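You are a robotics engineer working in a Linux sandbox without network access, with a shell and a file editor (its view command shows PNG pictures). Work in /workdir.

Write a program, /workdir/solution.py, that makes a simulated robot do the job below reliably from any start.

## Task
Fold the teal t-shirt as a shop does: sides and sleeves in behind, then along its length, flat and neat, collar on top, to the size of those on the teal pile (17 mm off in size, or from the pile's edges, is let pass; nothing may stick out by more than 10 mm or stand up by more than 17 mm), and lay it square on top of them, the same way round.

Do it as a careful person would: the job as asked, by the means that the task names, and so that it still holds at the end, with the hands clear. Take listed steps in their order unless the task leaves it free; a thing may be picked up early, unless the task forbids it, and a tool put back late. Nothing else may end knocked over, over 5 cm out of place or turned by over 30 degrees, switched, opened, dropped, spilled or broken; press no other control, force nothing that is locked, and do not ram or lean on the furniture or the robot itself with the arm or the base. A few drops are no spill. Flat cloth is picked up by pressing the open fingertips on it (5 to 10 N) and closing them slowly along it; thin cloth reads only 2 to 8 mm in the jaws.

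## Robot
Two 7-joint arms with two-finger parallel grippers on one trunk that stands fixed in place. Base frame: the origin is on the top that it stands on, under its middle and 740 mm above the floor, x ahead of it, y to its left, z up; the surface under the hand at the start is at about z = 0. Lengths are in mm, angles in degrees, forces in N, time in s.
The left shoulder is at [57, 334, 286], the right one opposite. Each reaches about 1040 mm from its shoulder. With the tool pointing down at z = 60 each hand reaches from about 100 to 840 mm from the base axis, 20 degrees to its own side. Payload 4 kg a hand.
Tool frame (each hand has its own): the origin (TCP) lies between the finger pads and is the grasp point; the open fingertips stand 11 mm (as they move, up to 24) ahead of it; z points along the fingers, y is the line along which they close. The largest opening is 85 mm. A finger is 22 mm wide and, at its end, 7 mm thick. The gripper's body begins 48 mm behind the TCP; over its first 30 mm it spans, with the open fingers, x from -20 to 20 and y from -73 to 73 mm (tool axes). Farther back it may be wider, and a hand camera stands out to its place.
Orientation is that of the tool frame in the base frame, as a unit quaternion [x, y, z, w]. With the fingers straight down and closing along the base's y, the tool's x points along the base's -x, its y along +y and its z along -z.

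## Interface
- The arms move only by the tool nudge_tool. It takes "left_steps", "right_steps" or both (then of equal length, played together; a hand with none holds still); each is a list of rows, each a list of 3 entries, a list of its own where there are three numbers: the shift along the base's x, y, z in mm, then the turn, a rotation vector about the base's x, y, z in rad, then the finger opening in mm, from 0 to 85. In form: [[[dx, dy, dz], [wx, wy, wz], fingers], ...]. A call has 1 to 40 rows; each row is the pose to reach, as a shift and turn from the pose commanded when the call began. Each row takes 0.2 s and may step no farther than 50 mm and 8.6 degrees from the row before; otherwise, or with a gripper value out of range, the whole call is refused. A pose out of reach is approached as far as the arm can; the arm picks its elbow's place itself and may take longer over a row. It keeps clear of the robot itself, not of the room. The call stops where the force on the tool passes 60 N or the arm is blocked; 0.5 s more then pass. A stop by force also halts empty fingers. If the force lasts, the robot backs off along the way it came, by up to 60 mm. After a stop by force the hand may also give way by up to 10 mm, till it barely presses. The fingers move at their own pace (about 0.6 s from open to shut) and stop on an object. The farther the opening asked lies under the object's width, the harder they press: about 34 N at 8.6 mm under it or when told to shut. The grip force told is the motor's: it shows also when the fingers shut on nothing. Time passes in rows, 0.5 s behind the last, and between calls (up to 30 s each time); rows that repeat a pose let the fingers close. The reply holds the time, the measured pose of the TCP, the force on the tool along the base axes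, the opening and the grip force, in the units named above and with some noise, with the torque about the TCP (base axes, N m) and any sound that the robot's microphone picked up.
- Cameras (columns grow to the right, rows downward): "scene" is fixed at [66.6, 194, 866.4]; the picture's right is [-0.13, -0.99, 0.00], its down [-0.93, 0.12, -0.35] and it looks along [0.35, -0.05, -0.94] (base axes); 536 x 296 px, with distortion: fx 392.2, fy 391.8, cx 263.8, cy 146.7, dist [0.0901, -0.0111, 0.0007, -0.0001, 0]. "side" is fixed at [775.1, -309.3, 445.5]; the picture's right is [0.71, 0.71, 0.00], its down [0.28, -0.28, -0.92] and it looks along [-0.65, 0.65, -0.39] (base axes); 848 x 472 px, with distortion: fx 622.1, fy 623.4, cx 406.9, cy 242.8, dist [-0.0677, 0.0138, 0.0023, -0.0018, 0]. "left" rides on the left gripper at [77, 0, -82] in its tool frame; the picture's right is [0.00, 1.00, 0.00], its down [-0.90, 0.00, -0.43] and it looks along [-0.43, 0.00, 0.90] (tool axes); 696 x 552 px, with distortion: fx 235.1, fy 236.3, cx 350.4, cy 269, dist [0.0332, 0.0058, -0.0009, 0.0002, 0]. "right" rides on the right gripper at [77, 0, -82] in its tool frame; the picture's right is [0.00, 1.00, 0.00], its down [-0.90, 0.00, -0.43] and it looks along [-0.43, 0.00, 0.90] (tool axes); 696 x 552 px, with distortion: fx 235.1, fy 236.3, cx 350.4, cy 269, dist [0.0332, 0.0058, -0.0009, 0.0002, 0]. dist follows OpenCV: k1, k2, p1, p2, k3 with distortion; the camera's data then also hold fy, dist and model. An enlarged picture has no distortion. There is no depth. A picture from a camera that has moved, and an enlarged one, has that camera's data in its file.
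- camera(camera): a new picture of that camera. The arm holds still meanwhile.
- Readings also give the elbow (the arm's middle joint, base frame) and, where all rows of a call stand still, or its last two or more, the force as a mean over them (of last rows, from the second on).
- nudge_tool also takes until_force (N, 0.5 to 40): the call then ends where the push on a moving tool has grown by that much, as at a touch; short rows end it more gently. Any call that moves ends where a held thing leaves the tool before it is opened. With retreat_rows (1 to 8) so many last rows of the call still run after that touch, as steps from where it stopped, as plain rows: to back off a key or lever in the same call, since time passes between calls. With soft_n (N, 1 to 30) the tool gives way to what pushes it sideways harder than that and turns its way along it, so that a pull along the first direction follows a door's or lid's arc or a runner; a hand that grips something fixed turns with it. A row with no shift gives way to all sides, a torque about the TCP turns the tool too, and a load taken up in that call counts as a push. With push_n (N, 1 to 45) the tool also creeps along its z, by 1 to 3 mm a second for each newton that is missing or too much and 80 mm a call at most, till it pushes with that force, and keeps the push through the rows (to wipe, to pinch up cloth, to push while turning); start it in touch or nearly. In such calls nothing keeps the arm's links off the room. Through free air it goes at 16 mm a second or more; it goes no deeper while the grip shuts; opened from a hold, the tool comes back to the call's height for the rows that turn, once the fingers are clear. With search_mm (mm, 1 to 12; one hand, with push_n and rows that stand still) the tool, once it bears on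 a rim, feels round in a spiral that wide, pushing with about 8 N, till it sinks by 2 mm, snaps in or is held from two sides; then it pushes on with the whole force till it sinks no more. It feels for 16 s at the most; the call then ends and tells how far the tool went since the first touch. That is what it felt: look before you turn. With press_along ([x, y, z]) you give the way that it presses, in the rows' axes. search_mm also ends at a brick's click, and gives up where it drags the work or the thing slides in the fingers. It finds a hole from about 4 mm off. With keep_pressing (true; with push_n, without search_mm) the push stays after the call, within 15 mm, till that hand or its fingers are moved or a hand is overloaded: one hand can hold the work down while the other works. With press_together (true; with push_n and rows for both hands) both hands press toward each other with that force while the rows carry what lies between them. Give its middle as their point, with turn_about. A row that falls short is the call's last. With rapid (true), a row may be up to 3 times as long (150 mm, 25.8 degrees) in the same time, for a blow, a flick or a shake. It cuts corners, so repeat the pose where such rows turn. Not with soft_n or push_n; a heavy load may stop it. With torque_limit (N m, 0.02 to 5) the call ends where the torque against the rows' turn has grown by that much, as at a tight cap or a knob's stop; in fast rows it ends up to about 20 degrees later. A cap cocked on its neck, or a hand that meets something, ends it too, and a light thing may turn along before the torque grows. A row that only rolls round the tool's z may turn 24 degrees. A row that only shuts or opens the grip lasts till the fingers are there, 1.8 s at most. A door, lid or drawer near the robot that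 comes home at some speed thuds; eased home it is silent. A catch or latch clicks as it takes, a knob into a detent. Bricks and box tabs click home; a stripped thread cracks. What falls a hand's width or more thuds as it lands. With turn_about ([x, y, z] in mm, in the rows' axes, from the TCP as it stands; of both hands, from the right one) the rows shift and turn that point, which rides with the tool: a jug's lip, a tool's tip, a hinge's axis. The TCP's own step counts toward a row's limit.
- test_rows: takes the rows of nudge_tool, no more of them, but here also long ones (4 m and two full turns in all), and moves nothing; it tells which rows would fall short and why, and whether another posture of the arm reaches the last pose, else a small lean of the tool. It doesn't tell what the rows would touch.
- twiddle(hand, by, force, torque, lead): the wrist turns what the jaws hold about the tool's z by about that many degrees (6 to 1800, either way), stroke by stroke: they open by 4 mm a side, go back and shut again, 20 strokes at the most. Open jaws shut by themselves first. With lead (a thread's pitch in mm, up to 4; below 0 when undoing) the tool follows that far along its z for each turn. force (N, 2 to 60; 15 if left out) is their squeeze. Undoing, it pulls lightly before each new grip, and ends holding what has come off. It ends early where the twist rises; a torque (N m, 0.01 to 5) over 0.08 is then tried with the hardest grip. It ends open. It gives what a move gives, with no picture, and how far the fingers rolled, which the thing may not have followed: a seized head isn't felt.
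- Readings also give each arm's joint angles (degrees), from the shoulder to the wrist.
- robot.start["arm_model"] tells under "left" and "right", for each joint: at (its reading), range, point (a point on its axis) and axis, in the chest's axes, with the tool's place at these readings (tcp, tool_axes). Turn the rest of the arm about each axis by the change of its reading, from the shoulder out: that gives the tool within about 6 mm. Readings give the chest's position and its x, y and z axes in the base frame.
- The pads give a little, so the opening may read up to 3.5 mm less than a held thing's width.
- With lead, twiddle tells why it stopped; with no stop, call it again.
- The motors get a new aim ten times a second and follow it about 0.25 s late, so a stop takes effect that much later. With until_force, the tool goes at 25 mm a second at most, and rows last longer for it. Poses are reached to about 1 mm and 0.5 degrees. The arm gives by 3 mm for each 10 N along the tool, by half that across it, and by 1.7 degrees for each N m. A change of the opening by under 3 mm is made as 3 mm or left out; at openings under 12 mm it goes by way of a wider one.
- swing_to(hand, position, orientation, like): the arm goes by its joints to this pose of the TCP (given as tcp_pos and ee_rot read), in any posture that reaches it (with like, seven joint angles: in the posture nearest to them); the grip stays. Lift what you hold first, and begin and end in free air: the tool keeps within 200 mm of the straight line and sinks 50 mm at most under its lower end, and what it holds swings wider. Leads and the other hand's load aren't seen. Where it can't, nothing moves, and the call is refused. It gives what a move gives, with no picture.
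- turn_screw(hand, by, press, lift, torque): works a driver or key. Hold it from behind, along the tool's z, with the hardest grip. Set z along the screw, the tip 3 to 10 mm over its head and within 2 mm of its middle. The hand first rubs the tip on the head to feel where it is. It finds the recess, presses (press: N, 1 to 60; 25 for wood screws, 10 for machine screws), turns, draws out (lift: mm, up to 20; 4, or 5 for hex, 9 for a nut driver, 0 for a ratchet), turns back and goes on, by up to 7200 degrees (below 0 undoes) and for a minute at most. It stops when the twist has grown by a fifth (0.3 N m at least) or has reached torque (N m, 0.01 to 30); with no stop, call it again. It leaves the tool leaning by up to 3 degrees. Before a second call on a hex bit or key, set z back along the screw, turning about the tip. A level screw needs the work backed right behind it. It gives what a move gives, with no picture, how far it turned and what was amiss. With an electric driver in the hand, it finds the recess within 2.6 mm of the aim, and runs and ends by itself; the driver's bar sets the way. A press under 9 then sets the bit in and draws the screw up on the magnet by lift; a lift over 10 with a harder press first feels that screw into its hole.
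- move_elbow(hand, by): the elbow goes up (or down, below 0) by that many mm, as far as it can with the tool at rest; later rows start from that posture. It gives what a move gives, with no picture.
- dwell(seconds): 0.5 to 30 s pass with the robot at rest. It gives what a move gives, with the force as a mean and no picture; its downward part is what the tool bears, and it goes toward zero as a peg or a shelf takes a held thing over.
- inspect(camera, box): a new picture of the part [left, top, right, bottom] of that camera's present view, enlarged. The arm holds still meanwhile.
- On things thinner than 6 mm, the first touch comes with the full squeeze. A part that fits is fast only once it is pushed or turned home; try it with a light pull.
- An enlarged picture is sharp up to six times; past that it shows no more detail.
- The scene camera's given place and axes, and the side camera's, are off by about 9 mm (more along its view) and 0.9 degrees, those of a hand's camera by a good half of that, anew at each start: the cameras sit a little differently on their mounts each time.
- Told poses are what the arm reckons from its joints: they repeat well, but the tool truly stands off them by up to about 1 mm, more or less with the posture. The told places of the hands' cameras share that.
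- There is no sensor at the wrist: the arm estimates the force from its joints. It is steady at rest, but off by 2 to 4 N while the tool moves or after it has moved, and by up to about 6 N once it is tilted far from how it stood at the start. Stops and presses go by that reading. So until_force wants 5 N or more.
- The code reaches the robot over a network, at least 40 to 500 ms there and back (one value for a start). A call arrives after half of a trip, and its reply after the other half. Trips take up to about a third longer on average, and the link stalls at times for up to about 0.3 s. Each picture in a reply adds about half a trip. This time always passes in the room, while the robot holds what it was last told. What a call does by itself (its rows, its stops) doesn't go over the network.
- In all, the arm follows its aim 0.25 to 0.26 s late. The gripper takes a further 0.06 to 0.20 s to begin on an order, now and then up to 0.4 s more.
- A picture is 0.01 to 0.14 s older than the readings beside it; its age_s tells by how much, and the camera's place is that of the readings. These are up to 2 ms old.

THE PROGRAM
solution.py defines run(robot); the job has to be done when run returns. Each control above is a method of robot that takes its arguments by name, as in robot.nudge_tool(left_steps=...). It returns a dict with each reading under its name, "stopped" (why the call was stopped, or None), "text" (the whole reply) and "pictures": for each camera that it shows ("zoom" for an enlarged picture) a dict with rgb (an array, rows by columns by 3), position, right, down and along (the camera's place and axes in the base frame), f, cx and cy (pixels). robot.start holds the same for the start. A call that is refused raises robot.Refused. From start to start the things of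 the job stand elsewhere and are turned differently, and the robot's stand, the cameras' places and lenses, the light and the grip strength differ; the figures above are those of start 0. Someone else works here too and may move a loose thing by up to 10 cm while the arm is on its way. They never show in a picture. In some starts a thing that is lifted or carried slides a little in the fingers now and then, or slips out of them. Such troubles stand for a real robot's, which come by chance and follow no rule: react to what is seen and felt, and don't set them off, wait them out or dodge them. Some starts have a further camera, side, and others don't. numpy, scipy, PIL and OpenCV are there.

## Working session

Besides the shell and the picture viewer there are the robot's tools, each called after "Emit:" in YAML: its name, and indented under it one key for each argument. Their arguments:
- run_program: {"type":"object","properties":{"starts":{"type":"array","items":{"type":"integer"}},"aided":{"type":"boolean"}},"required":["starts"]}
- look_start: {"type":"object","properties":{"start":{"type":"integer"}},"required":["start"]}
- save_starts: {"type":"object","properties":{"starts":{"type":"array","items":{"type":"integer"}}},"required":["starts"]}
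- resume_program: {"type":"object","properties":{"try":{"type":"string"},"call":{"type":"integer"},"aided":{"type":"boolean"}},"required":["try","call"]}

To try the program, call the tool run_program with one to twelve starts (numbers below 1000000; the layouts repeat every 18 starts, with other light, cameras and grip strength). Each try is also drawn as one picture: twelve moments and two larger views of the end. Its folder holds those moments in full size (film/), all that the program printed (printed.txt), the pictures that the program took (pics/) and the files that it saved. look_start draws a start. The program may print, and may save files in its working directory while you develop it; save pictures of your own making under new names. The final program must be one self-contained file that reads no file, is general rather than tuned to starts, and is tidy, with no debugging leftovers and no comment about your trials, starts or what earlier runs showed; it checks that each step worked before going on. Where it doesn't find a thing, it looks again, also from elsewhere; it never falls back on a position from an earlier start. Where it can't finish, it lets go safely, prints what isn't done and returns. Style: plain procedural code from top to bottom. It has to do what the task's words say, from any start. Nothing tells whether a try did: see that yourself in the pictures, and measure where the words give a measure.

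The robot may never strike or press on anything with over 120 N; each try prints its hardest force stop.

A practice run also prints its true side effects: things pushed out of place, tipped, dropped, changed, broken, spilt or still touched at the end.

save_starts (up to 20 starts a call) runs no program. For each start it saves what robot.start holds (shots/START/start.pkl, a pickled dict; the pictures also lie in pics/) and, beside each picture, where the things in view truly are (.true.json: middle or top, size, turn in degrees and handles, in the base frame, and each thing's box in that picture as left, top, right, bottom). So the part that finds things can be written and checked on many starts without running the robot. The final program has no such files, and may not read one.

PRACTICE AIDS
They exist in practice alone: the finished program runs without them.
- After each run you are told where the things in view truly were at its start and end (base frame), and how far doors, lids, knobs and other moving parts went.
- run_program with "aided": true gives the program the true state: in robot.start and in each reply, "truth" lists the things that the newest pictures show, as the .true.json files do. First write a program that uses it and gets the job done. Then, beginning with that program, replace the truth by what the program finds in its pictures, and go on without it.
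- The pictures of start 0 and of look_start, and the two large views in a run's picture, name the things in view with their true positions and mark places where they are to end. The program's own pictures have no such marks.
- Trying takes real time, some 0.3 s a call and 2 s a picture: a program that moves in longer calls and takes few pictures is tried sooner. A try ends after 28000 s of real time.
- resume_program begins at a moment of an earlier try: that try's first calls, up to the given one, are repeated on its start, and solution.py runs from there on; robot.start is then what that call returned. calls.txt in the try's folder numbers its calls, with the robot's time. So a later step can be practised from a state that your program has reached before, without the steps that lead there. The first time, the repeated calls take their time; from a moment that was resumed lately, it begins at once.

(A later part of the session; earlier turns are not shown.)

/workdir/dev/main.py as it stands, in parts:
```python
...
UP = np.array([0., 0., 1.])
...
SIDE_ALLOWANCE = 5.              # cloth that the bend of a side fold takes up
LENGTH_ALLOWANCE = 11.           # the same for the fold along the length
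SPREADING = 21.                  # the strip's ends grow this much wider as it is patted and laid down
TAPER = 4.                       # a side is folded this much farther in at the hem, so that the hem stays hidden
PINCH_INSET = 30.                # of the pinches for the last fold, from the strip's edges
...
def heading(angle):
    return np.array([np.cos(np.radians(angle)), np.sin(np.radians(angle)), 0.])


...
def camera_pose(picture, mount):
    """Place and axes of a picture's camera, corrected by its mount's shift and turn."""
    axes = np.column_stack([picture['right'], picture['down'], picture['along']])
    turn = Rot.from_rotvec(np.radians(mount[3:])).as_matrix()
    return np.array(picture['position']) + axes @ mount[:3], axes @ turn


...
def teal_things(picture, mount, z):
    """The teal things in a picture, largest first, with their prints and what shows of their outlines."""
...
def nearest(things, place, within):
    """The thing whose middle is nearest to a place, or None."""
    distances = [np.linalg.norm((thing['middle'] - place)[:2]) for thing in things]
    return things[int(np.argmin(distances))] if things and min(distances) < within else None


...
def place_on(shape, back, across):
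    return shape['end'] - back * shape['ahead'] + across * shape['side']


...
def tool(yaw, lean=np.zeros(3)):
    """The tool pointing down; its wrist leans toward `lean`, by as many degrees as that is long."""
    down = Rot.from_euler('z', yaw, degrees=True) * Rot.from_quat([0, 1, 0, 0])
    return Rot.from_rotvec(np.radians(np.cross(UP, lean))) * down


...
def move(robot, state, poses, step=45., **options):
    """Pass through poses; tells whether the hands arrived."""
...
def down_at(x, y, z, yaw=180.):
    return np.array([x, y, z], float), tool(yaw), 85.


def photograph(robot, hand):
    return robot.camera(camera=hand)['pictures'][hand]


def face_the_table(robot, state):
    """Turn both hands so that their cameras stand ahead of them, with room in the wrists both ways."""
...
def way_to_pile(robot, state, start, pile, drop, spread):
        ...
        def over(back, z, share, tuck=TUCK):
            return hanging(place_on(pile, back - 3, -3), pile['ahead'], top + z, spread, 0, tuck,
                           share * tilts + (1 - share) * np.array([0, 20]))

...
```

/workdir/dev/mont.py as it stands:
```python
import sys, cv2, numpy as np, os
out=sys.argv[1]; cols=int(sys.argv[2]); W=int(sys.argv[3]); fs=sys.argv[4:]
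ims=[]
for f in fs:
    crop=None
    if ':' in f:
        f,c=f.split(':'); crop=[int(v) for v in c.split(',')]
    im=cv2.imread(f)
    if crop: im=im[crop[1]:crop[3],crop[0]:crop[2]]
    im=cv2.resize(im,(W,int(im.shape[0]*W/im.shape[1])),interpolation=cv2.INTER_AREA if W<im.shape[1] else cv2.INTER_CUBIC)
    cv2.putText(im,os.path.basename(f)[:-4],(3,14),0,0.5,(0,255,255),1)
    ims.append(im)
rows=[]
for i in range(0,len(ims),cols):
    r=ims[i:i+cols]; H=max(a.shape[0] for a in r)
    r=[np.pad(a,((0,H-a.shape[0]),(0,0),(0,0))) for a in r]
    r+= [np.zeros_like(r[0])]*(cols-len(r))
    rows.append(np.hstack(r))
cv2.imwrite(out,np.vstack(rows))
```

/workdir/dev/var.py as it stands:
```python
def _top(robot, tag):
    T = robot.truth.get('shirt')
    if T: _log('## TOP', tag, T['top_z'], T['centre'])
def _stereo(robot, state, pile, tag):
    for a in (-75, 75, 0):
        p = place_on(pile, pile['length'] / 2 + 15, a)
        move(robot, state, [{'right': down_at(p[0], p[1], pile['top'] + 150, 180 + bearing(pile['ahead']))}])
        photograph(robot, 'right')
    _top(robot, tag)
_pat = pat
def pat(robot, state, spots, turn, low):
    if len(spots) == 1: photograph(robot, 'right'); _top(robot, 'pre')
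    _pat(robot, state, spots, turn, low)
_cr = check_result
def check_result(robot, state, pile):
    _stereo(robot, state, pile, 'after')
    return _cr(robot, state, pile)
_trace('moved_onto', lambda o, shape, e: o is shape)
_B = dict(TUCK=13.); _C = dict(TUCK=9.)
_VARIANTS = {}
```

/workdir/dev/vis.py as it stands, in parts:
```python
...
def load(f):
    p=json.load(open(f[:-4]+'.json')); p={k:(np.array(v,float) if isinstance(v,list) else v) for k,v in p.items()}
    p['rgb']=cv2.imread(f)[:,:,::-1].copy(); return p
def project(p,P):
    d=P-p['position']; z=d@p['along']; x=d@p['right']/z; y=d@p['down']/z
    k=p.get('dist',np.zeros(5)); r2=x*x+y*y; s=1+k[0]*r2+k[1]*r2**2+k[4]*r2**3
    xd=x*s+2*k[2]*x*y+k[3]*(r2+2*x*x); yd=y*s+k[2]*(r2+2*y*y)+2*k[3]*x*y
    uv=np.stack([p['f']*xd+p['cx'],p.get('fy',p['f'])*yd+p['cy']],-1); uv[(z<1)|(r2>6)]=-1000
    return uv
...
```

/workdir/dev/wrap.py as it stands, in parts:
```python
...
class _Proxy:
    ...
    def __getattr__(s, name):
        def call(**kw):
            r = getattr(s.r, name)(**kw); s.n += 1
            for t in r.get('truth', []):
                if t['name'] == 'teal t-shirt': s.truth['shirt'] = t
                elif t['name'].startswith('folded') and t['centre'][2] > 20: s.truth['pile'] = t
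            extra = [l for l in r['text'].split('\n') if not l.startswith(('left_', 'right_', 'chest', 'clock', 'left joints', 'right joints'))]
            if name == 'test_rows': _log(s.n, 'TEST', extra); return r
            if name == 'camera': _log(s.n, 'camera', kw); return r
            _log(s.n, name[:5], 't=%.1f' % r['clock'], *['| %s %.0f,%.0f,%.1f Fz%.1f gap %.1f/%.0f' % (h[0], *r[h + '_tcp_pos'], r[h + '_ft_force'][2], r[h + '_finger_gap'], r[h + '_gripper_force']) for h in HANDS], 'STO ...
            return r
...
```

View /tmp/a.png

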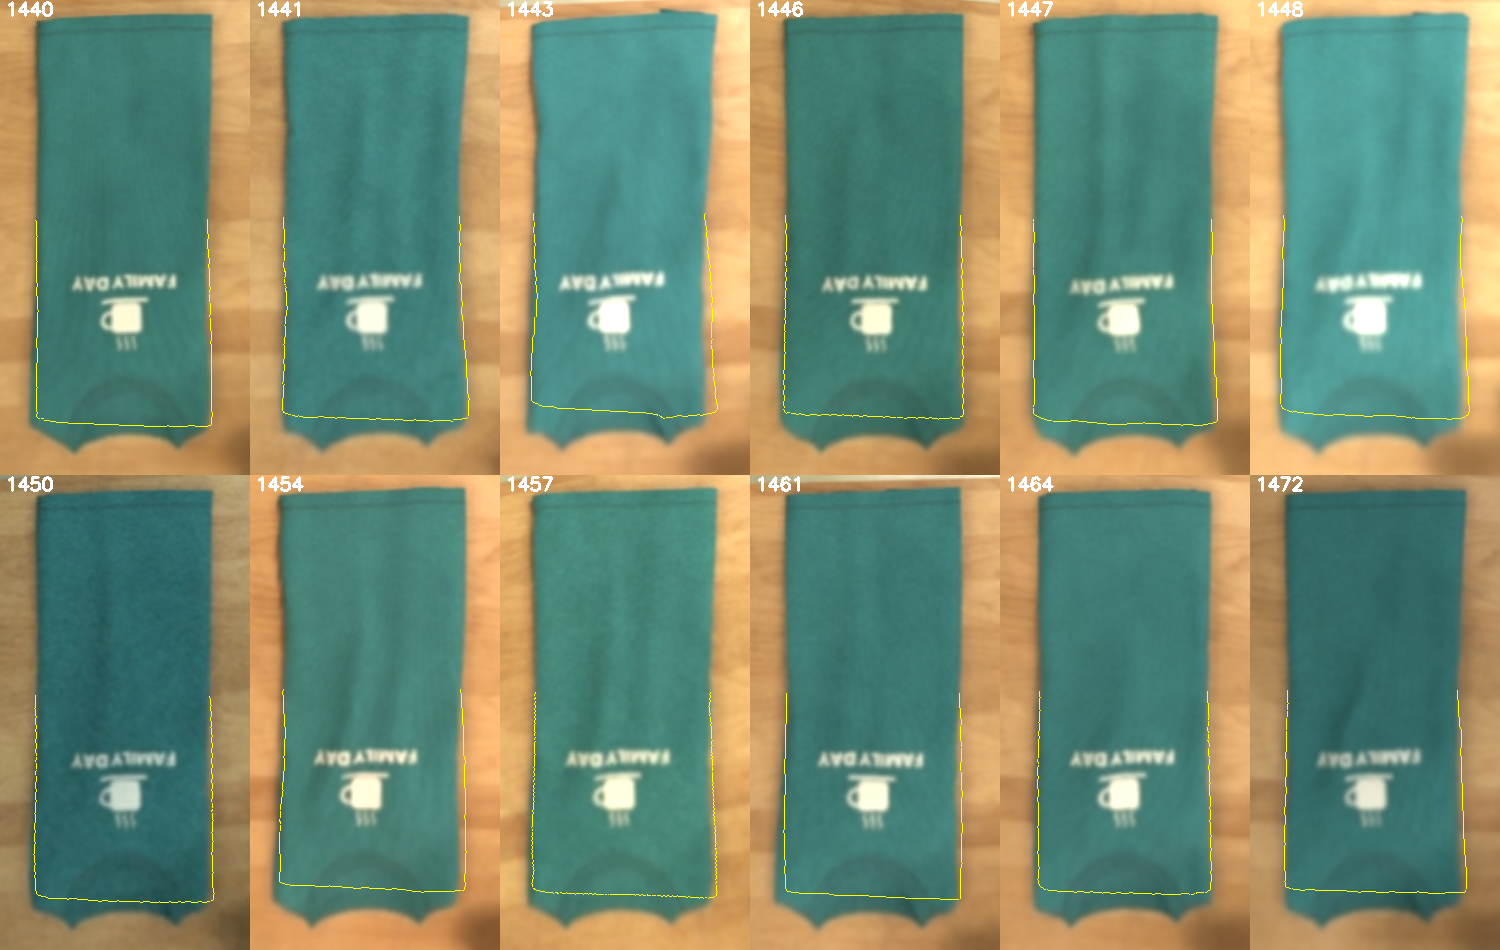

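```bash
cd /workdir && grep -h -E '^## (check_result|find_pile)' runs/012_start72[0-5]/log.txt runs/015_start1094/log.txt | cut -c1-260; python - <<'E'
import json,glob
for f in glob.glob('shots/8/pics/*scene.true.json'):
    for t in json.load(open(f))['things']: print({k:v for k,v in t.items() if k!='box'})
E
python - <<'E'
import os,sys,glob,json,pickle; sys.path.insert(0,'dev')
from vis import *
from main import camera_pose
res=.6; g=np.arange(140,-140,-res); U,V=np.meshgrid(g,g,indexing='ij'); ims=[]
for d,i,z in (('014_start1448',-7,30),('014_start1448',-1,45),('012_start720',-1,45)):
    s=d.split('start')[1]
    T=[t for f in glob.glob('shots/%d/pics/*.true.json'%(int(s)%18)) for t in json.load(open(f))['things']]
    pile=max([t for t in T if t['name'].startswith('folded')],key=lambda t:t['centre'][2])
    b=np.radians(pile['yaw']-90); u=np.array([np.cos(b),np.sin(b),0]); v=np.array([-np.sin(b),np.cos(b),0]); c=np.array(pile['centre'])*[1,1,0]
    p=load(sorted(glob.glob('runs/'+d+'/pics/*_right.png'))[i]); pl,ax=camera_pose(p,pickle.load(open('runs/'+d+'/state.pkl','rb'))[0]['right']); p['position']=pl; p['right'],p['down'],p['along']=ax.T
    uv=project(p,c+U[...,None]*u+V[...,None]*v+[0,0,z]).astype(np.float32); im=cv2.remap(p['rgb'],uv[...,0],uv[...,1],cv2.INTER_CUBIC)[:,:,::-1].copy()
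    px=lambda a,b:(int((140-b)/res),int((140-a)/res))
    cv2.rectangle(im,px(114.5,94.5),px(-114.5,-94.5),(0,255,255),1); ims.append(im)
cv2.imwrite('/tmp/c.png',np.hstack(ims))
E
```

```text
## find_pile ([523.9, -260.8, 20.3, 222.7, 186.7, 34.2, 1.0], ([[112, 1, 0]], 0.3))
## find_pile ([523.3, -261.0, 20.1, 221.3, 185.6, 36.5, 1.0], ([[111, 1, 0]], 0.1))
## check_result ([], 'END', [[-79, -10, 52], [-82, 56, 49], [-32, -46, 56], [-42, 5, 47], [-106, 10, 43]], [[-93, -91, 51], [110, -81, 58], [102, 96, 45], [-96, 101, 43]], 68.0, 1837)
## find_pile ([458.5, -327.1, -9.4, 220.6, 185.5, 36.8, 1.0], ([[109, 3, 0]], 0.6))
## find_pile ([458.4, -327.0, -9.5, 219.9, 185.3, 37.0, 1.0], ([[109, 3, 0]], 0.5))
## check_result ([], 'END', [[-98, -47, 43], [-80, 32, 52], [-47, -46, 55], [-30, 0, 47], [-102, 4, 43]], [[101, -91, 57], [113, 85, 52], [-90, 102, 50], [-93, -90, 56]], 70.0, 2412)
## find_pile ([440.8, -292.3, 27.8, 221.0, 185.0, 38.8, 1.0], ([[112, 2, 0]], 0.8))
## find_pile ([440.9, -292.3, 27.8, 220.6, 184.6, 39.1, 1.0], ([[112, 2, 0]], 0.8))
## check_result ([], 'END', [[-75, -36, 49], [-73, 26, 50], [-29, -61, 56], [-37, -15, 47], [-102, 7, 43]], [[-88, -92, 55], [113, -85, 54], [114, 88, 59], [-99, 94, 48]], 70.0, 2158)
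## find_pile ([413.5, -403.8, -24.9, 223.0, 189.1, 37.1, 1.0], ([[112, 0, 0]], 0.1))
## find_pile ([413.7, -404.0, -25.0, 222.8, 189.1, 37.1, 1.0], ([[112, 0, 0]], 0.0))
## check_result (["its left edge is +19 mm from the pile's", "its length is +18 mm off the pile's", "its width is +24 mm off the pile's"], 'END', [[-79, -46, 45], [-74, 62, 50], [-45, -23, 52], [-47, 21, 49], [-104, 22, 43]], [[108, -93, 57], [120, 89, 46], [-
## find_pile ([526.2, -300.7, -4.9, 221.5, 186.5, 34.8, 1.0], ([[110, 1, 0]], 0.1))
## find_pile ([525.7, -300.5, -4.8, 220.0, 185.5, 36.9, 1.0], ([[109, 1, 0]], 0.2))
## check_result ([], 'END', [[-76, -8, 54], [-71, 21, 56], [-34, -47, 55], [-39, 2, 47], [-100, 12, 43]], [[109, -89, 59], [106, 90, 56], [-91, 99, 45], [-95, -88, 51]], 73.0, 2168)
## check_result (["its left edge is +20 mm from the pile's", "its width is +25 mm off the pile's"], 'END', [[-86, -66, 44], [-82, 40, 48], [-43, -45, 52], [-31, -15, 47], [-104, 16, 43]], [[-71, -102, 47], [110, -85, 51], [112, 90, 45], [-92, 105, 49]], 69.0, 
{'name': 'teal t-shirt', 'centre': [342.0, 27.0, 2.0], 'corners': [[234.0, -226.0, 4.0], [579.0, -131.0, 2.0], [567.0, 201.0, 2.0], [218.0, 275.0, 3.0]], 'top_z': 8.0, 'own_corners': [[579.0, -131.0, 2.0], [567.0, 201.0, 2.0], [218.0, 275.0, 3.0], [234.0, -226.0, 4.0]], 'lies_open': 1.0, 'neck': [139.0, 19.0, 2.0]}
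{'name': 'folded teal t-shirt', 'centre': [312.0, -354.0, 31.0], 'size': [189.0, 229.0, 21.0], 'yaw': 76.0, 'tilt': 0, 'foot_top_z': [21.0, 42.0]}
{'name': 'folded teal t-shirt', 'centre': [304.0, -342.0, 10.0], 'size': [189.0, 229.0, 21.0], 'yaw': 74.0, 'tilt': 0, 'foot_top_z': [-2.0, 22.0]}
```

View /tmp/c.png

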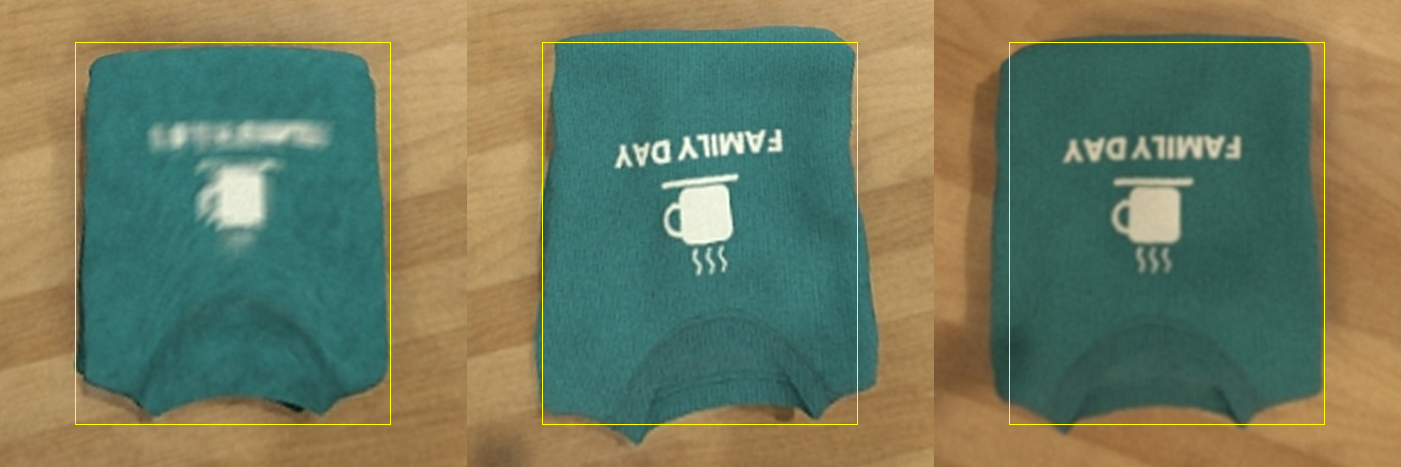

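```bash
cd /workdir && cat > dev/x2.py <<'E'
def run(robot):
    robot=_Proxy(robot); state={'reading':robot.start}
    face_the_table(robot,state)
    T=max([t for t in robot.start['truth'] if t['name'].startswith('folded')],key=lambda t:t['centre'][2])
    c=np.array(T['centre'])*[1,1,0]; u=heading(T['yaw']-90); v=np.cross(UP,u)
    for p,yaw in ((c-60*u+120*UP,T['yaw']+90),(c-150*u+110*UP,T['yaw']+90),(c-150*u-40*v+100*UP,T['yaw']),(c-60*u-170*v+100*UP,T['yaw']+90),(c-60*u+130*v+130*UP,T['yaw']+90)):
        move(robot,state,[{'right':down_at(p[0],p[1],200,yaw)},{'right':down_at(*p,yaw)}]); photograph(robot,'right')
E
cat dev/main.py dev/wrap.py dev/var.py dev/x2.py > solution.py
```

```text
(no output)
```

Emit:
run_program:
  starts: [5]
  aided: true

```text
start 5: the program ran to its end; ended at 31 s after 12 calls; force stops 0; side effects: none; picture: runs/017_start5/film.png
truly, at the start (base frame, mm): teal t-shirt middle [324.0, 143.0, 2.0], its own corners (two of the hem, then the upper outer ends) [[560.0, -16.0, 2.0], [550.0, 316.0, 2.0], [201.0, 391.0, 3.0], [219.0, -112.0, 2.0]], the middle of its top edge [121.0, 136.0, 2.0], 100% lying open; folded teal t-shirt middle [418.0, -292.0, 31.0], turned 85.0 degrees; folded teal t-shirt middle [408.0, -278.0, 10.0], turned 82.0 degrees
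truly, at the end (base frame, mm): teal t-shirt middle [324.0, 143.0, 2.0], its own corners (two of the hem, then the upper outer ends) [[560.0, -16.0, 2.0], [550.0, 316.0, 2.0], [201.0, 391.0, 3.0], [219.0, -112.0, 2.0]], the middle of its top edge [121.0, 136.0, 2.0], 100% lying open; folded teal t-shirt middle [418.0, -292.0, 31.0], turned 85.0 degrees; folded teal t-shirt middle [408.0, -278.0, 10.0], turned 82.0 degrees
```

```bash
cd /workdir && d=$(ls -d runs/* | tail -1); python dev/mont.py /tmp/c.png 3 600 $(ls $d/pics/*_right.png | tail -5)
```

```text
(no output)
```

View /tmp/c.png

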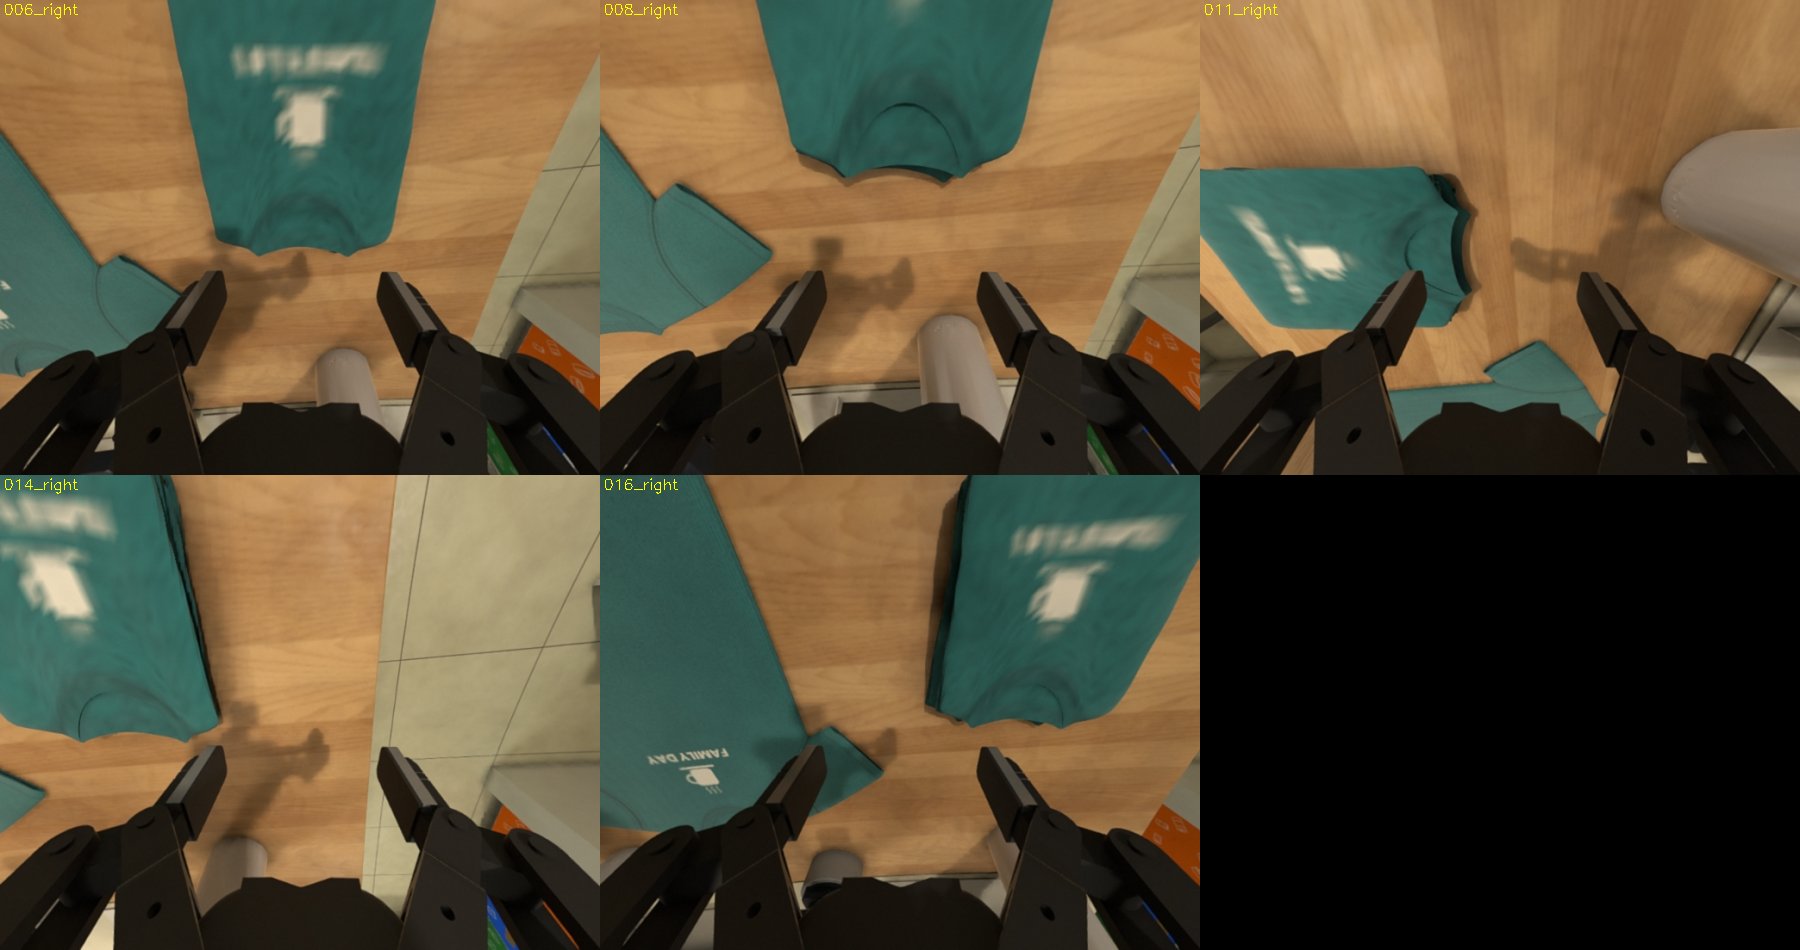

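```bash
cd /workdir && cat > dev/extent.py <<'E'
# extents of the packet in the true pile frame, from the last right picture (visible pile: +-110.5 x +-90.5; listed box +-114.5 x +-94.5)
import os,sys,glob,json,pickle; sys.path.insert(0,'dev')
from vis import load
from main import *
for run in sys.argv[1:]:
    R=[]
    for d in sorted(glob.glob('runs/%s_start*'%run)):
        s=d.split('start')[1]
        T=[t for f in glob.glob('shots/%d/pics/*.true.json'%(int(s)%18)) for t in json.load(open(f))['things']]
        pile=max([t for t in T if t['name'].startswith('folded')],key=lambda t:t['centre'][2])
        u=heading(pile['yaw']-90); v=np.cross(UP,u); c=np.array(pile['centre'])*[1,1,0]
        if not os.path.exists(d+'/state.pkl'): continue
        m=pickle.load(open(d+'/state.pkl','rb'))[0]['right']; p=load(sorted(glob.glob(d+'/pics/*_right.png'))[-1])
        o={z:nearest(teal_things(p,m,z),c,150)['outline']-c for z in (44,54)}
        a,b=o[54]@u,o[54]@v; a2,b2=o[44]@u,o[44]@v
        w=lambda x:np.ptp(b[abs(a-x)<4]); mid=lambda x:(b[abs(a-x)<4].max()+b[abs(a-x)<4].min())/2
        neck=a2[(abs(b2-mid(-70))<6)].min()
        r=[a.max(),a2.min(),neck,b.max(),b.min(),a.max()-a2.min(),np.ptp(b),w(85),w(10),w(-70),mid(85),mid(-70)]
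        R.append(r)
        if os.environ.get('ALL',1)!='0': print('%6s'%s,*['%5.0f'%x for x in r])
    print(' '*6,*['%5s'%x for x in 'fold tips neck left right L W wF wM wS cF cS'.split()])
    print('%6s'%run,*['%5.0f'%x for x in np.mean(R,0)]); print('    sd',*['%5.1f'%x for x in np.std(R,0)])
E
ALL=0 python dev/extent.py 012 013; python dev/extent.py 014
```

```text
        fold  tips  neck  left right     L     W    wF    wM    wS    cF    cS
   012   121  -119  -105   104   -93   241   197   182   189   195     4     4
    sd   3.0   2.9   2.1   8.1   5.0   4.1   7.8   5.8   7.2   7.8   4.8   6.0
        fold  tips  neck  left right     L     W    wF    wM    wS    cF    cS
   013   121  -120  -106   100   -95   241   195   180   186   194     3     3
    sd   2.1   3.2   2.7   4.9   4.8   3.3   8.0   3.6   4.4   8.5   2.7   2.8
  1440   121  -116  -101    99   -94   237   193   173   181   193     3     2
  1441   122  -123  -104    97  -103   245   200   179   188   199    -1    -3
  1443   117  -125  -119    89  -101   242   190   172   179   189    -1    -7
  1446   119  -123  -113    96  -102   241   199   179   186   198     2    -3
  1447   120  -122  -105    92  -103   242   195   182   190   192    -2    -5
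  1448   124  -127  -108    98  -104   251   202   177   190   201    -1    -3
  1450   122  -116  -103   110  -102   239   211   176   194   209    -0     5
  1454   119  -120  -108   102   -92   239   194   183   185   192     2     6
  1457   123  -119  -103   100   -94   242   193   180   188   193    -0     3
  1461   124  -119  -107   107   -88   243   195   177   190   194     2    10
  1464   122  -128  -112    94  -103   250   197   173   183   195     1    -4
  1472   119  -123  -108   104   -95   242   199   171   181   198    -3     5
        fold  tips  neck  left right     L     W    wF    wM    wS    cF    cS
   014   121  -122  -108    99   -98   243   197   177   186   196     0     0
    sd   2.1   3.5   4.9   5.8   5.3   4.0   5.3   3.8   4.2   5.3   1.7   5.1
```

```bash
cd /workdir && cat > dev/x2.py <<'E'
def run(robot):
    robot=_Proxy(robot); state={'reading':robot.start}
    face_the_table(robot,state)
    T=max([t for t in robot.start['truth'] if t['name'].startswith('folded')],key=lambda t:t['centre'][2])
    c=np.array(T['centre'])*[1,1,0]; u=heading(T['yaw']-90); v=np.cross(UP,u)
    move(robot,state,[{'right':down_at(450,-560,300)}])
    for p,lean in ((c-70*u+150*v+70*UP,55),(c-120*u+150*v+60*UP,65)):
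        t=tool(90,lean*heading(90))
        move(robot,state,[{'left':(p+[0,0,120],t,85.)},{'left':(p,t,85.)}]); photograph(robot,'left')
        robot.inspect(camera='left',box=[230,130,470,320])
E
cat dev/main.py dev/wrap.py dev/var.py dev/x2.py | sed "s/if name == 'camera'/if name in ('camera','inspect')/" > solution.py
```

```text
(no output)
```

Emit:
run_program:
  starts: [5]
  aided: true

```text
start 5: the program ran to its end; ended at 25 s after 9 calls; force stops 0; side effects: none; picture: runs/018_start5/film.png
truly, at the start (base frame, mm): teal t-shirt middle [324.0, 143.0, 2.0], its own corners (two of the hem, then the upper outer ends) [[560.0, -16.0, 2.0], [550.0, 316.0, 2.0], [201.0, 391.0, 3.0], [219.0, -112.0, 2.0]], the middle of its top edge [121.0, 136.0, 2.0], 100% lying open; folded teal t-shirt middle [418.0, -292.0, 31.0], turned 85.0 degrees; folded teal t-shirt middle [408.0, -278.0, 10.0], turned 82.0 degrees
truly, at the end (base frame, mm): teal t-shirt middle [324.0, 143.0, 2.0], its own corners (two of the hem, then the upper outer ends) [[560.0, -16.0, 2.0], [550.0, 316.0, 2.0], [201.0, 391.0, 3.0], [219.0, -112.0, 2.0]], the middle of its top edge [121.0, 136.0, 2.0], 100% lying open; folded teal t-shirt middle [408.0, -278.0, 10.0], turned 82.0 degrees; folded teal t-shirt middle [418.0, -292.0, 31.0], turned 85.0 degrees
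```

```bash
cd /workdir && d=$(ls -d runs/* | tail -1); ls $d/pics/*.png; python dev/mont.py /tmp/c.png 2 700 $(ls $d/pics/*.png | tail -4)
```

```text
runs/018_start5/pics/000_left.png
runs/018_start5/pics/000_right.png
runs/018_start5/pics/000_scene.png
runs/018_start5/pics/000_side.png
runs/018_start5/pics/008_left.png
runs/018_start5/pics/009_zoom.png
runs/018_start5/pics/011_left.png
runs/018_start5/pics/012_zoom.png
```

View /tmp/c.png

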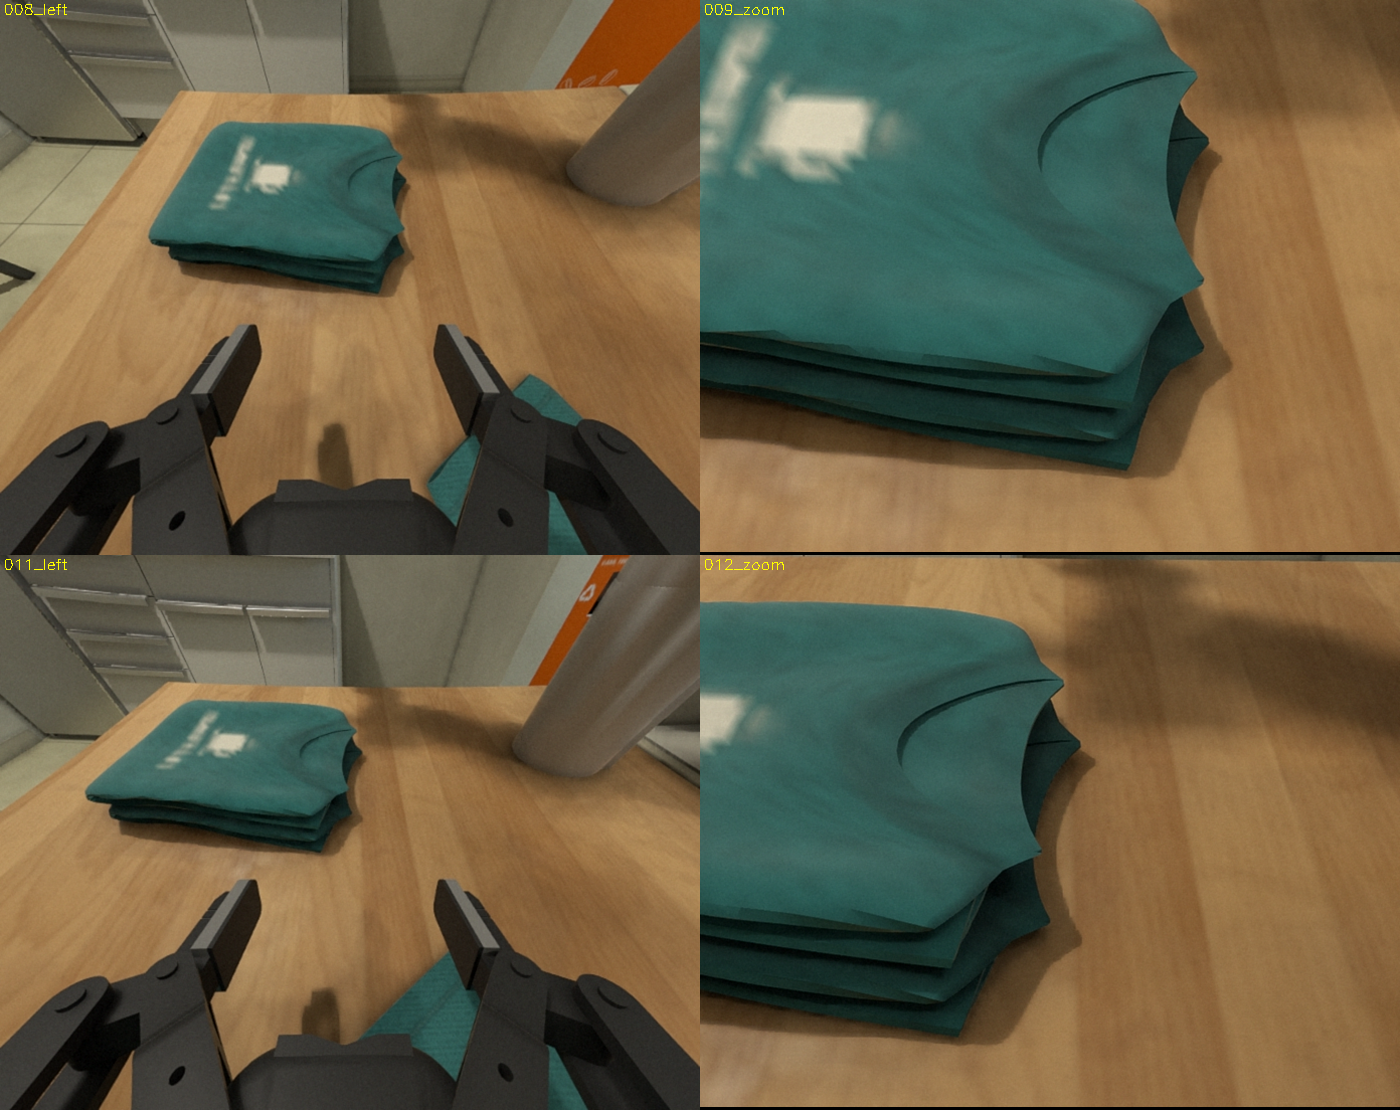

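```bash
cd /workdir && python - <<'E'
s=open('dev/main.py').read()
s=s.replace("SPREADING = 21. ","SPREADING = 23. ").replace("TAPER = 4. ","TAPER = 3. ").replace("LENGTH_ALLOWANCE = 11. ","LENGTH_ALLOWANCE = 4.  ")
s=s.replace("place_on(pile, back - 3, -3)","place_on(pile, back, -3)")
open('dev/main.py','w').write(s)
E
diff dev/main013.py dev/main.py | grep '^>' ; cat dev/main.py dev/wrap.py dev/var.py > solution.py; python -c "import solution"
```

```text
> LENGTH_ALLOWANCE = 4.            # the same for the fold along the length
> SPREADING = 23.                  # the strip's ends grow this much wider as it is patted and laid down
> TAPER = 3.                       # a side is folded this much farther in at the hem, so that the hem stays hidden
>     lines = np.array([half - TAPER, half + TAPER]) * sign
>         lines[0] = min(lines[0], hem_edges[0] - (whole['half'] - half + TAPER) + 5)
>             return hanging(place_on(pile, back, -3), pile['ahead'], top + z, spread, 0, tuck,
```

Emit:
run_program:
  starts: [1802,1803,1804,1805,1806,1809,1811,1812,1813,1814,1815,1816]

```text
start 1802: the program ran to its end; ended at 206 s after 92 calls; force stops 0; side effects: none; picture: runs/019_start1802/film.png
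truly, at the start (base frame, mm): teal t-shirt middle [339.0, 79.0, 2.0], its own corners (two of the hem, then the upper outer ends) [[542.0, -121.0, 2.0], [593.0, 208.0, 2.0], [265.0, 346.0, 3.0], [187.0, -153.0, 3.0]], the middle of its top edge [139.0, 110.0, 2.0], 100% lying open
truly, at the end (base frame, mm): teal t-shirt middle [348.0, -405.0, 54.0], its own corners (two of the hem, then the upper outer ends) [[262.0, -395.0, 55.0], [252.0, -377.0, 53.0], [306.0, -459.0, 56.0], [297.0, -389.0, 48.0]], the middle of its top edge [238.0, -396.0, 43.0], 28% lying open; folded teal t-shirt middle [335.0, -401.0, 31.0], turned 86.0 degrees; folded teal t-shirt middle [326.0, -388.0, 10.0], turned 83.0 degrees
The shirt is folded and lies square on the pile.

start 1803: the program ran to its end; ended at 199 s after 86 calls; force stops 0; side effects: none; picture: runs/019_start1803/film.png
truly, at the start (base frame, mm): teal t-shirt middle [387.0, 34.0, 2.0], its own corners (two of the hem, then the upper outer ends) [[614.0, -139.0, 2.0], [623.0, 194.0, 2.0], [279.0, 289.0, 3.0], [266.0, -215.0, 3.0]], the middle of its top edge [184.0, 39.0, 2.0], 100% lying open; folded teal t-shirt middle [342.0, -345.0, 31.0], turned 117.0 degrees; folded teal t-shirt middle [330.0, -340.0, 10.0], turned 115.0 degrees
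truly, at the end (base frame, mm): teal t-shirt middle [359.0, -347.0, 53.0], its own corners (two of the hem, then the upper outer ends) [[283.0, -428.0, 48.0], [242.0, -349.0, 47.0], [355.0, -413.0, 59.0], [298.0, -332.0, 47.0]], the middle of its top edge [267.0, -413.0, 46.0], 29% lying open; folded teal t-shirt middle [342.0, -345.0, 31.0], turned 117.0 degrees; folded teal t-shirt middle [330.0, -340.0, 10.0], turned 115.0 degrees
Not done as asked: the shirt lies on the pile, but its right edge is +18 mm from the pile's

start 1804: the program ran to its end; ended at 217 s after 92 calls; force stops 0; side effects: none; picture: runs/019_start1804/film.png
truly, at the start (base frame, mm): teal t-shirt middle [322.0, 59.0, 2.0], its own corners (two of the hem, then the upper outer ends) [[537.0, -128.0, 2.0], [568.0, 203.0, 2.0], [232.0, 321.0, 3.0], [184.0, -181.0, 3.0]], the middle of its top edge [120.0, 79.0, 2.0], 100% lying open; folded teal t-shirt middle [312.0, -357.0, 31.0], turned 65.0 degrees; folded teal t-shirt middle [308.0, -351.0, 10.0], turned 62.0 degrees
truly, at the end (base frame, mm): teal t-shirt middle [324.0, -360.0, 52.0], its own corners (two of the hem, then the upper outer ends) [[196.0, -374.0, 54.0], [247.0, -293.0, 51.0], [250.0, -361.0, 53.0], [284.0, -344.0, 47.0]], the middle of its top edge [226.0, -308.0, 44.0], 30% lying open; folded teal t-shirt middle [312.0, -357.0, 31.0], turned 65.0 degrees; folded teal t-shirt middle [308.0, -351.0, 10.0], turned 62.0 degrees
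Not done as asked: the shirt lies on the pile, but its width is +20 mm off the pile's

start 1805: the program ran to its end; ended at 219 s after 92 calls; force stops 0; side effects: none; picture: runs/019_start1805/film.png
truly, at the start (base frame, mm): teal t-shirt middle [324.0, 143.0, 2.0], its own corners (two of the hem, then the upper outer ends) [[560.0, -17.0, 2.0], [550.0, 316.0, 2.0], [202.0, 391.0, 3.0], [219.0, -113.0, 2.0]], the middle of its top edge [121.0, 136.0, 2.0], 100% lying open; folded teal t-shirt middle [417.0, -292.0, 31.0], turned 85.0 degrees; folded teal t-shirt middle [408.0, -279.0, 10.0], turned 82.0 degrees
truly, at the end (base frame, mm): teal t-shirt middle [425.0, -297.0, 53.0], its own corners (two of the hem, then the upper outer ends) [[318.0, -317.0, 51.0], [327.0, -246.0, 44.0], [385.0, -352.0, 56.0], [382.0, -294.0, 55.0]], the middle of its top edge [310.0, -285.0, 43.0], 28% lying open; folded teal t-shirt middle [417.0, -292.0, 31.0], turned 85.0 degrees; folded teal t-shirt middle [408.0, -279.0, 10.0], turned 82.0 degrees
The shirt is folded and lies square on the pile.

start 1806: the program ran to its end; ended at 224 s after 95 calls; force stops 0; side effects: none; picture: runs/019_start1806/film.png
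truly, at the start (base frame, mm): teal t-shirt middle [320.0, 54.0, 2.0], its own corners (two of the hem, then the upper outer ends) [[568.0, -87.0, 2.0], [532.0, 244.0, 2.0], [179.0, 293.0, 3.0], [235.0, -208.0, 2.0]], the middle of its top edge [118.0, 33.0, 2.0], 100% lying open; folded teal t-shirt middle [312.0, -365.0, 31.0], turned 117.0 degrees; folded teal t-shirt middle [300.0, -359.0, 10.0], turned 114.0 degrees
truly, at the end (base frame, mm): teal t-shirt middle [323.0, -361.0, 53.0], its own corners (two of the hem, then the upper outer ends) [[250.0, -439.0, 46.0], [233.0, -387.0, 52.0], [302.0, -431.0, 60.0], [265.0, -339.0, 51.0]], the middle of its top edge [227.0, -417.0, 43.0], 28% lying open; folded teal t-shirt middle [313.0, -365.0, 31.0], turned 117.0 degrees; folded teal t-shirt middle [300.0, -359.0, 10.0], turned 114.0 degrees
The shirt is folded and lies square on the pile.

start 1809: the program ran to its end; ended at 234 s after 92 calls; force stops 0; side effects: none; picture: runs/019_start1809/film.png
truly, at the start (base frame, mm): teal t-shirt middle [299.0, 94.0, 2.0], its own corners (two of the hem, then the upper outer ends) [[538.0, -62.0, 2.0], [522.0, 271.0, 2.0], [173.0, 340.0, 3.0], [196.0, -164.0, 3.0]], the middle of its top edge [96.0, 84.0, 2.0], 100% lying open; folded teal t-shirt middle [338.0, -391.0, 31.0], turned 95.0 degrees; folded teal t-shirt middle [325.0, -388.0, 10.0], turned 93.0 degrees
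truly, at the end (base frame, mm): teal t-shirt middle [347.0, -395.0, 53.0], its own corners (two of the hem, then the upper outer ends) [[250.0, -444.0, 50.0], [259.0, -389.0, 60.0], [302.0, -453.0, 56.0], [289.0, -411.0, 48.0]], the middle of its top edge [237.0, -399.0, 43.0], 28% lying open; folded teal t-shirt middle [338.0, -391.0, 31.0], turned 95.0 degrees; folded teal t-shirt middle [325.0, -388.0, 10.0], turned 93.0 degrees
The shirt is folded and lies square on the pile.

start 1811: the program ran to its end; ended at 196 s after 86 calls; force stops 0; side effects: none; picture: runs/019_start1811/film.png
truly, at the start (base frame, mm): teal t-shirt middle [370.0, 96.0, 2.0], its own corners (two of the hem, then the upper outer ends) [[611.0, -57.0, 2.0], [592.0, 276.0, 2.0], [241.0, 342.0, 3.0], [270.0, -162.0, 3.0]], the middle of its top edge [167.0, 85.0, 2.0], 100% lying open; folded teal t-shirt middle [342.0, -350.0, 31.0], turned 94.0 degrees; folded teal t-shirt middle [328.0, -345.0, 10.0], turned 91.0 degrees
truly, at the end (base frame, mm): teal t-shirt middle [351.0, -346.0, 53.0], its own corners (two of the hem, then the upper outer ends) [[248.0, -384.0, 47.0], [259.0, -338.0, 55.0], [294.0, -395.0, 56.0], [305.0, -337.0, 51.0]], the middle of its top edge [241.0, -349.0, 45.0], 28% lying open; folded teal t-shirt middle [342.0, -350.0, 31.0], turned 94.0 degrees; folded teal t-shirt middle [328.0, -345.0, 10.0], turned 91.0 degrees
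The shirt is folded and lies square on the pile.

start 1812: the program ran to its end; ended at 189 s after 86 calls; force stops 0; side effects: none; picture: runs/019_start1812/film.png
truly, at the start (base frame, mm): teal t-shirt middle [355.0, 99.0, 2.0], its own corners (two of the hem, then the upper outer ends) [[605.0, -38.0, 2.0], [565.0, 292.0, 2.0], [212.0, 336.0, 2.0], [272.0, -165.0, 3.0]], the middle of its top edge [154.0, 75.0, 2.0], 100% lying open; folded teal t-shirt middle [339.0, -390.0, 31.0], turned 92.0 degrees; folded teal t-shirt middle [328.0, -383.0, 10.0], turned 89.0 degrees
truly, at the end (base frame, mm): teal t-shirt middle [352.0, -392.0, 53.0], its own corners (two of the hem, then the upper outer ends) [[251.0, -418.0, 51.0], [252.0, -376.0, 51.0], [316.0, -466.0, 55.0], [305.0, -386.0, 49.0]], the middle of its top edge [239.0, -390.0, 47.0], 27% lying open; folded teal t-shirt middle [339.0, -390.0, 31.0], turned 92.0 degrees; folded teal t-shirt middle [328.0, -383.0, 10.0], turned 89.0 degrees
The shirt is folded and lies square on the pile.

start 1813: the program ran to its end; ended at 202 s after 86 calls; force stops 0; side effects: none; picture: runs/019_start1813/film.png
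truly, at the start (base frame, mm): teal t-shirt middle [361.0, 96.0, 2.0], its own corners (two of the hem, then the upper outer ends) [[607.0, -47.0, 2.0], [576.0, 284.0, 2.0], [223.0, 336.0, 3.0], [271.0, -166.0, 3.0]], the middle of its top edge [159.0, 77.0, 2.0], 100% lying open; folded teal t-shirt middle [328.0, -420.0, 31.0], turned 91.0 degrees; folded teal t-shirt middle [317.0, -412.0, 10.0], turned 89.0 degrees
truly, at the end (base frame, mm): teal t-shirt middle [339.0, -422.0, 53.0], its own corners (two of the hem, then the upper outer ends) [[254.0, -422.0, 57.0], [247.0, -402.0, 53.0], [292.0, -473.0, 57.0], [280.0, -418.0, 54.0]], the middle of its top edge [225.0, -420.0, 43.0], 28% lying open; folded teal t-shirt middle [328.0, -420.0, 31.0], turned 91.0 degrees; folded teal t-shirt middle [317.0, -412.0, 10.0], turned 89.0 degrees
The shirt is folded and lies square on the pile.

start 1814: the program ran to its end; ended at 219 s after 92 calls; force stops 0; side effects: none; picture: runs/019_start1814/film.png
truly, at the start (base frame, mm): teal t-shirt middle [344.0, 73.0, 2.0], its own corners (two of the hem, then the upper outer ends) [[584.0, -81.0, 2.0], [566.0, 251.0, 2.0], [216.0, 318.0, 3.0], [243.0, -185.0, 3.0]], the middle of its top edge [141.0, 62.0, 2.0], 100% lying open; folded teal t-shirt middle [378.0, -401.0, 31.0], turned 122.0 degrees; folded teal t-shirt middle [366.0, -397.0, 10.0], turned 119.0 degrees
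truly, at the end (base frame, mm): teal t-shirt middle [387.0, -395.0, 53.0], its own corners (two of the hem, then the upper outer ends) [[317.0, -472.0, 48.0], [297.0, -419.0, 50.0], [364.0, -468.0, 57.0], [340.0, -422.0, 50.0]], the middle of its top edge [293.0, -453.0, 43.0], 28% lying open; folded teal t-shirt middle [378.0, -401.0, 31.0], turned 122.0 degrees; folded teal t-shirt middle [366.0, -397.0, 10.0], turned 119.0 degrees
The shirt is folded and lies square on the pile.

start 1815: the program ran to its end; ended at 201 s after 86 calls; force stops 0; side effects: none; picture: runs/019_start1815/film.png
truly, at the start (base frame, mm): teal t-shirt middle [386.0, 96.0, 2.0], its own corners (two of the hem, then the upper outer ends) [[623.0, -64.0, 2.0], [612.0, 269.0, 2.0], [264.0, 344.0, 3.0], [279.0, -160.0, 3.0]], the middle of its top edge [183.0, 89.0, 2.0], 100% lying open; folded teal t-shirt middle [390.0, -340.0, 31.0], turned 104.0 degrees; folded teal t-shirt middle [377.0, -341.0, 10.0], turned 101.0 degrees
truly, at the end (base frame, mm): teal t-shirt middle [404.0, -340.0, 54.0], its own corners (two of the hem, then the upper outer ends) [[322.0, -370.0, 54.0], [302.0, -323.0, 51.0], [384.0, -407.0, 57.0], [346.0, -352.0, 47.0]], the middle of its top edge [294.0, -367.0, 43.0], 28% lying open; folded teal t-shirt middle [390.0, -340.0, 31.0], turned 104.0 degrees; folded teal t-shirt middle [377.0, -341.0, 10.0], turned 101.0 degrees
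The shirt is folded and lies square on the pile.

start 1816: the program ran to its end; ended at 209 s after 86 calls; force stops 0; side effects: none; picture: runs/019_start1816/film.png
truly, at the start (base frame, mm): teal t-shirt middle [381.0, 65.0, 2.0], its own corners (two of the hem, then the upper outer ends) [[619.0, -93.0, 2.0], [606.0, 240.0, 2.0], [256.0, 312.0, 3.0], [276.0, -192.0, 3.0]], the middle of its top edge [178.0, 57.0, 2.0], 100% lying open; folded teal t-shirt middle [337.0, -411.0, 31.0], turned 95.0 degrees; folded teal t-shirt middle [323.0, -407.0, 10.0], turned 92.0 degrees
truly, at the end (base frame, mm): teal t-shirt middle [351.0, -415.0, 53.0], its own corners (two of the hem, then the upper outer ends) [[257.0, -442.0, 53.0], [261.0, -409.0, 50.0], [302.0, -462.0, 60.0], [303.0, -430.0, 50.0]], the middle of its top edge [239.0, -425.0, 43.0], 28% lying open; folded teal t-shirt middle [337.0, -411.0, 31.0], turned 95.0 degrees; folded teal t-shirt middle [323.0, -407.0, 10.0], turned 92.0 degrees
The shirt is folded and lies square on the pile.
```

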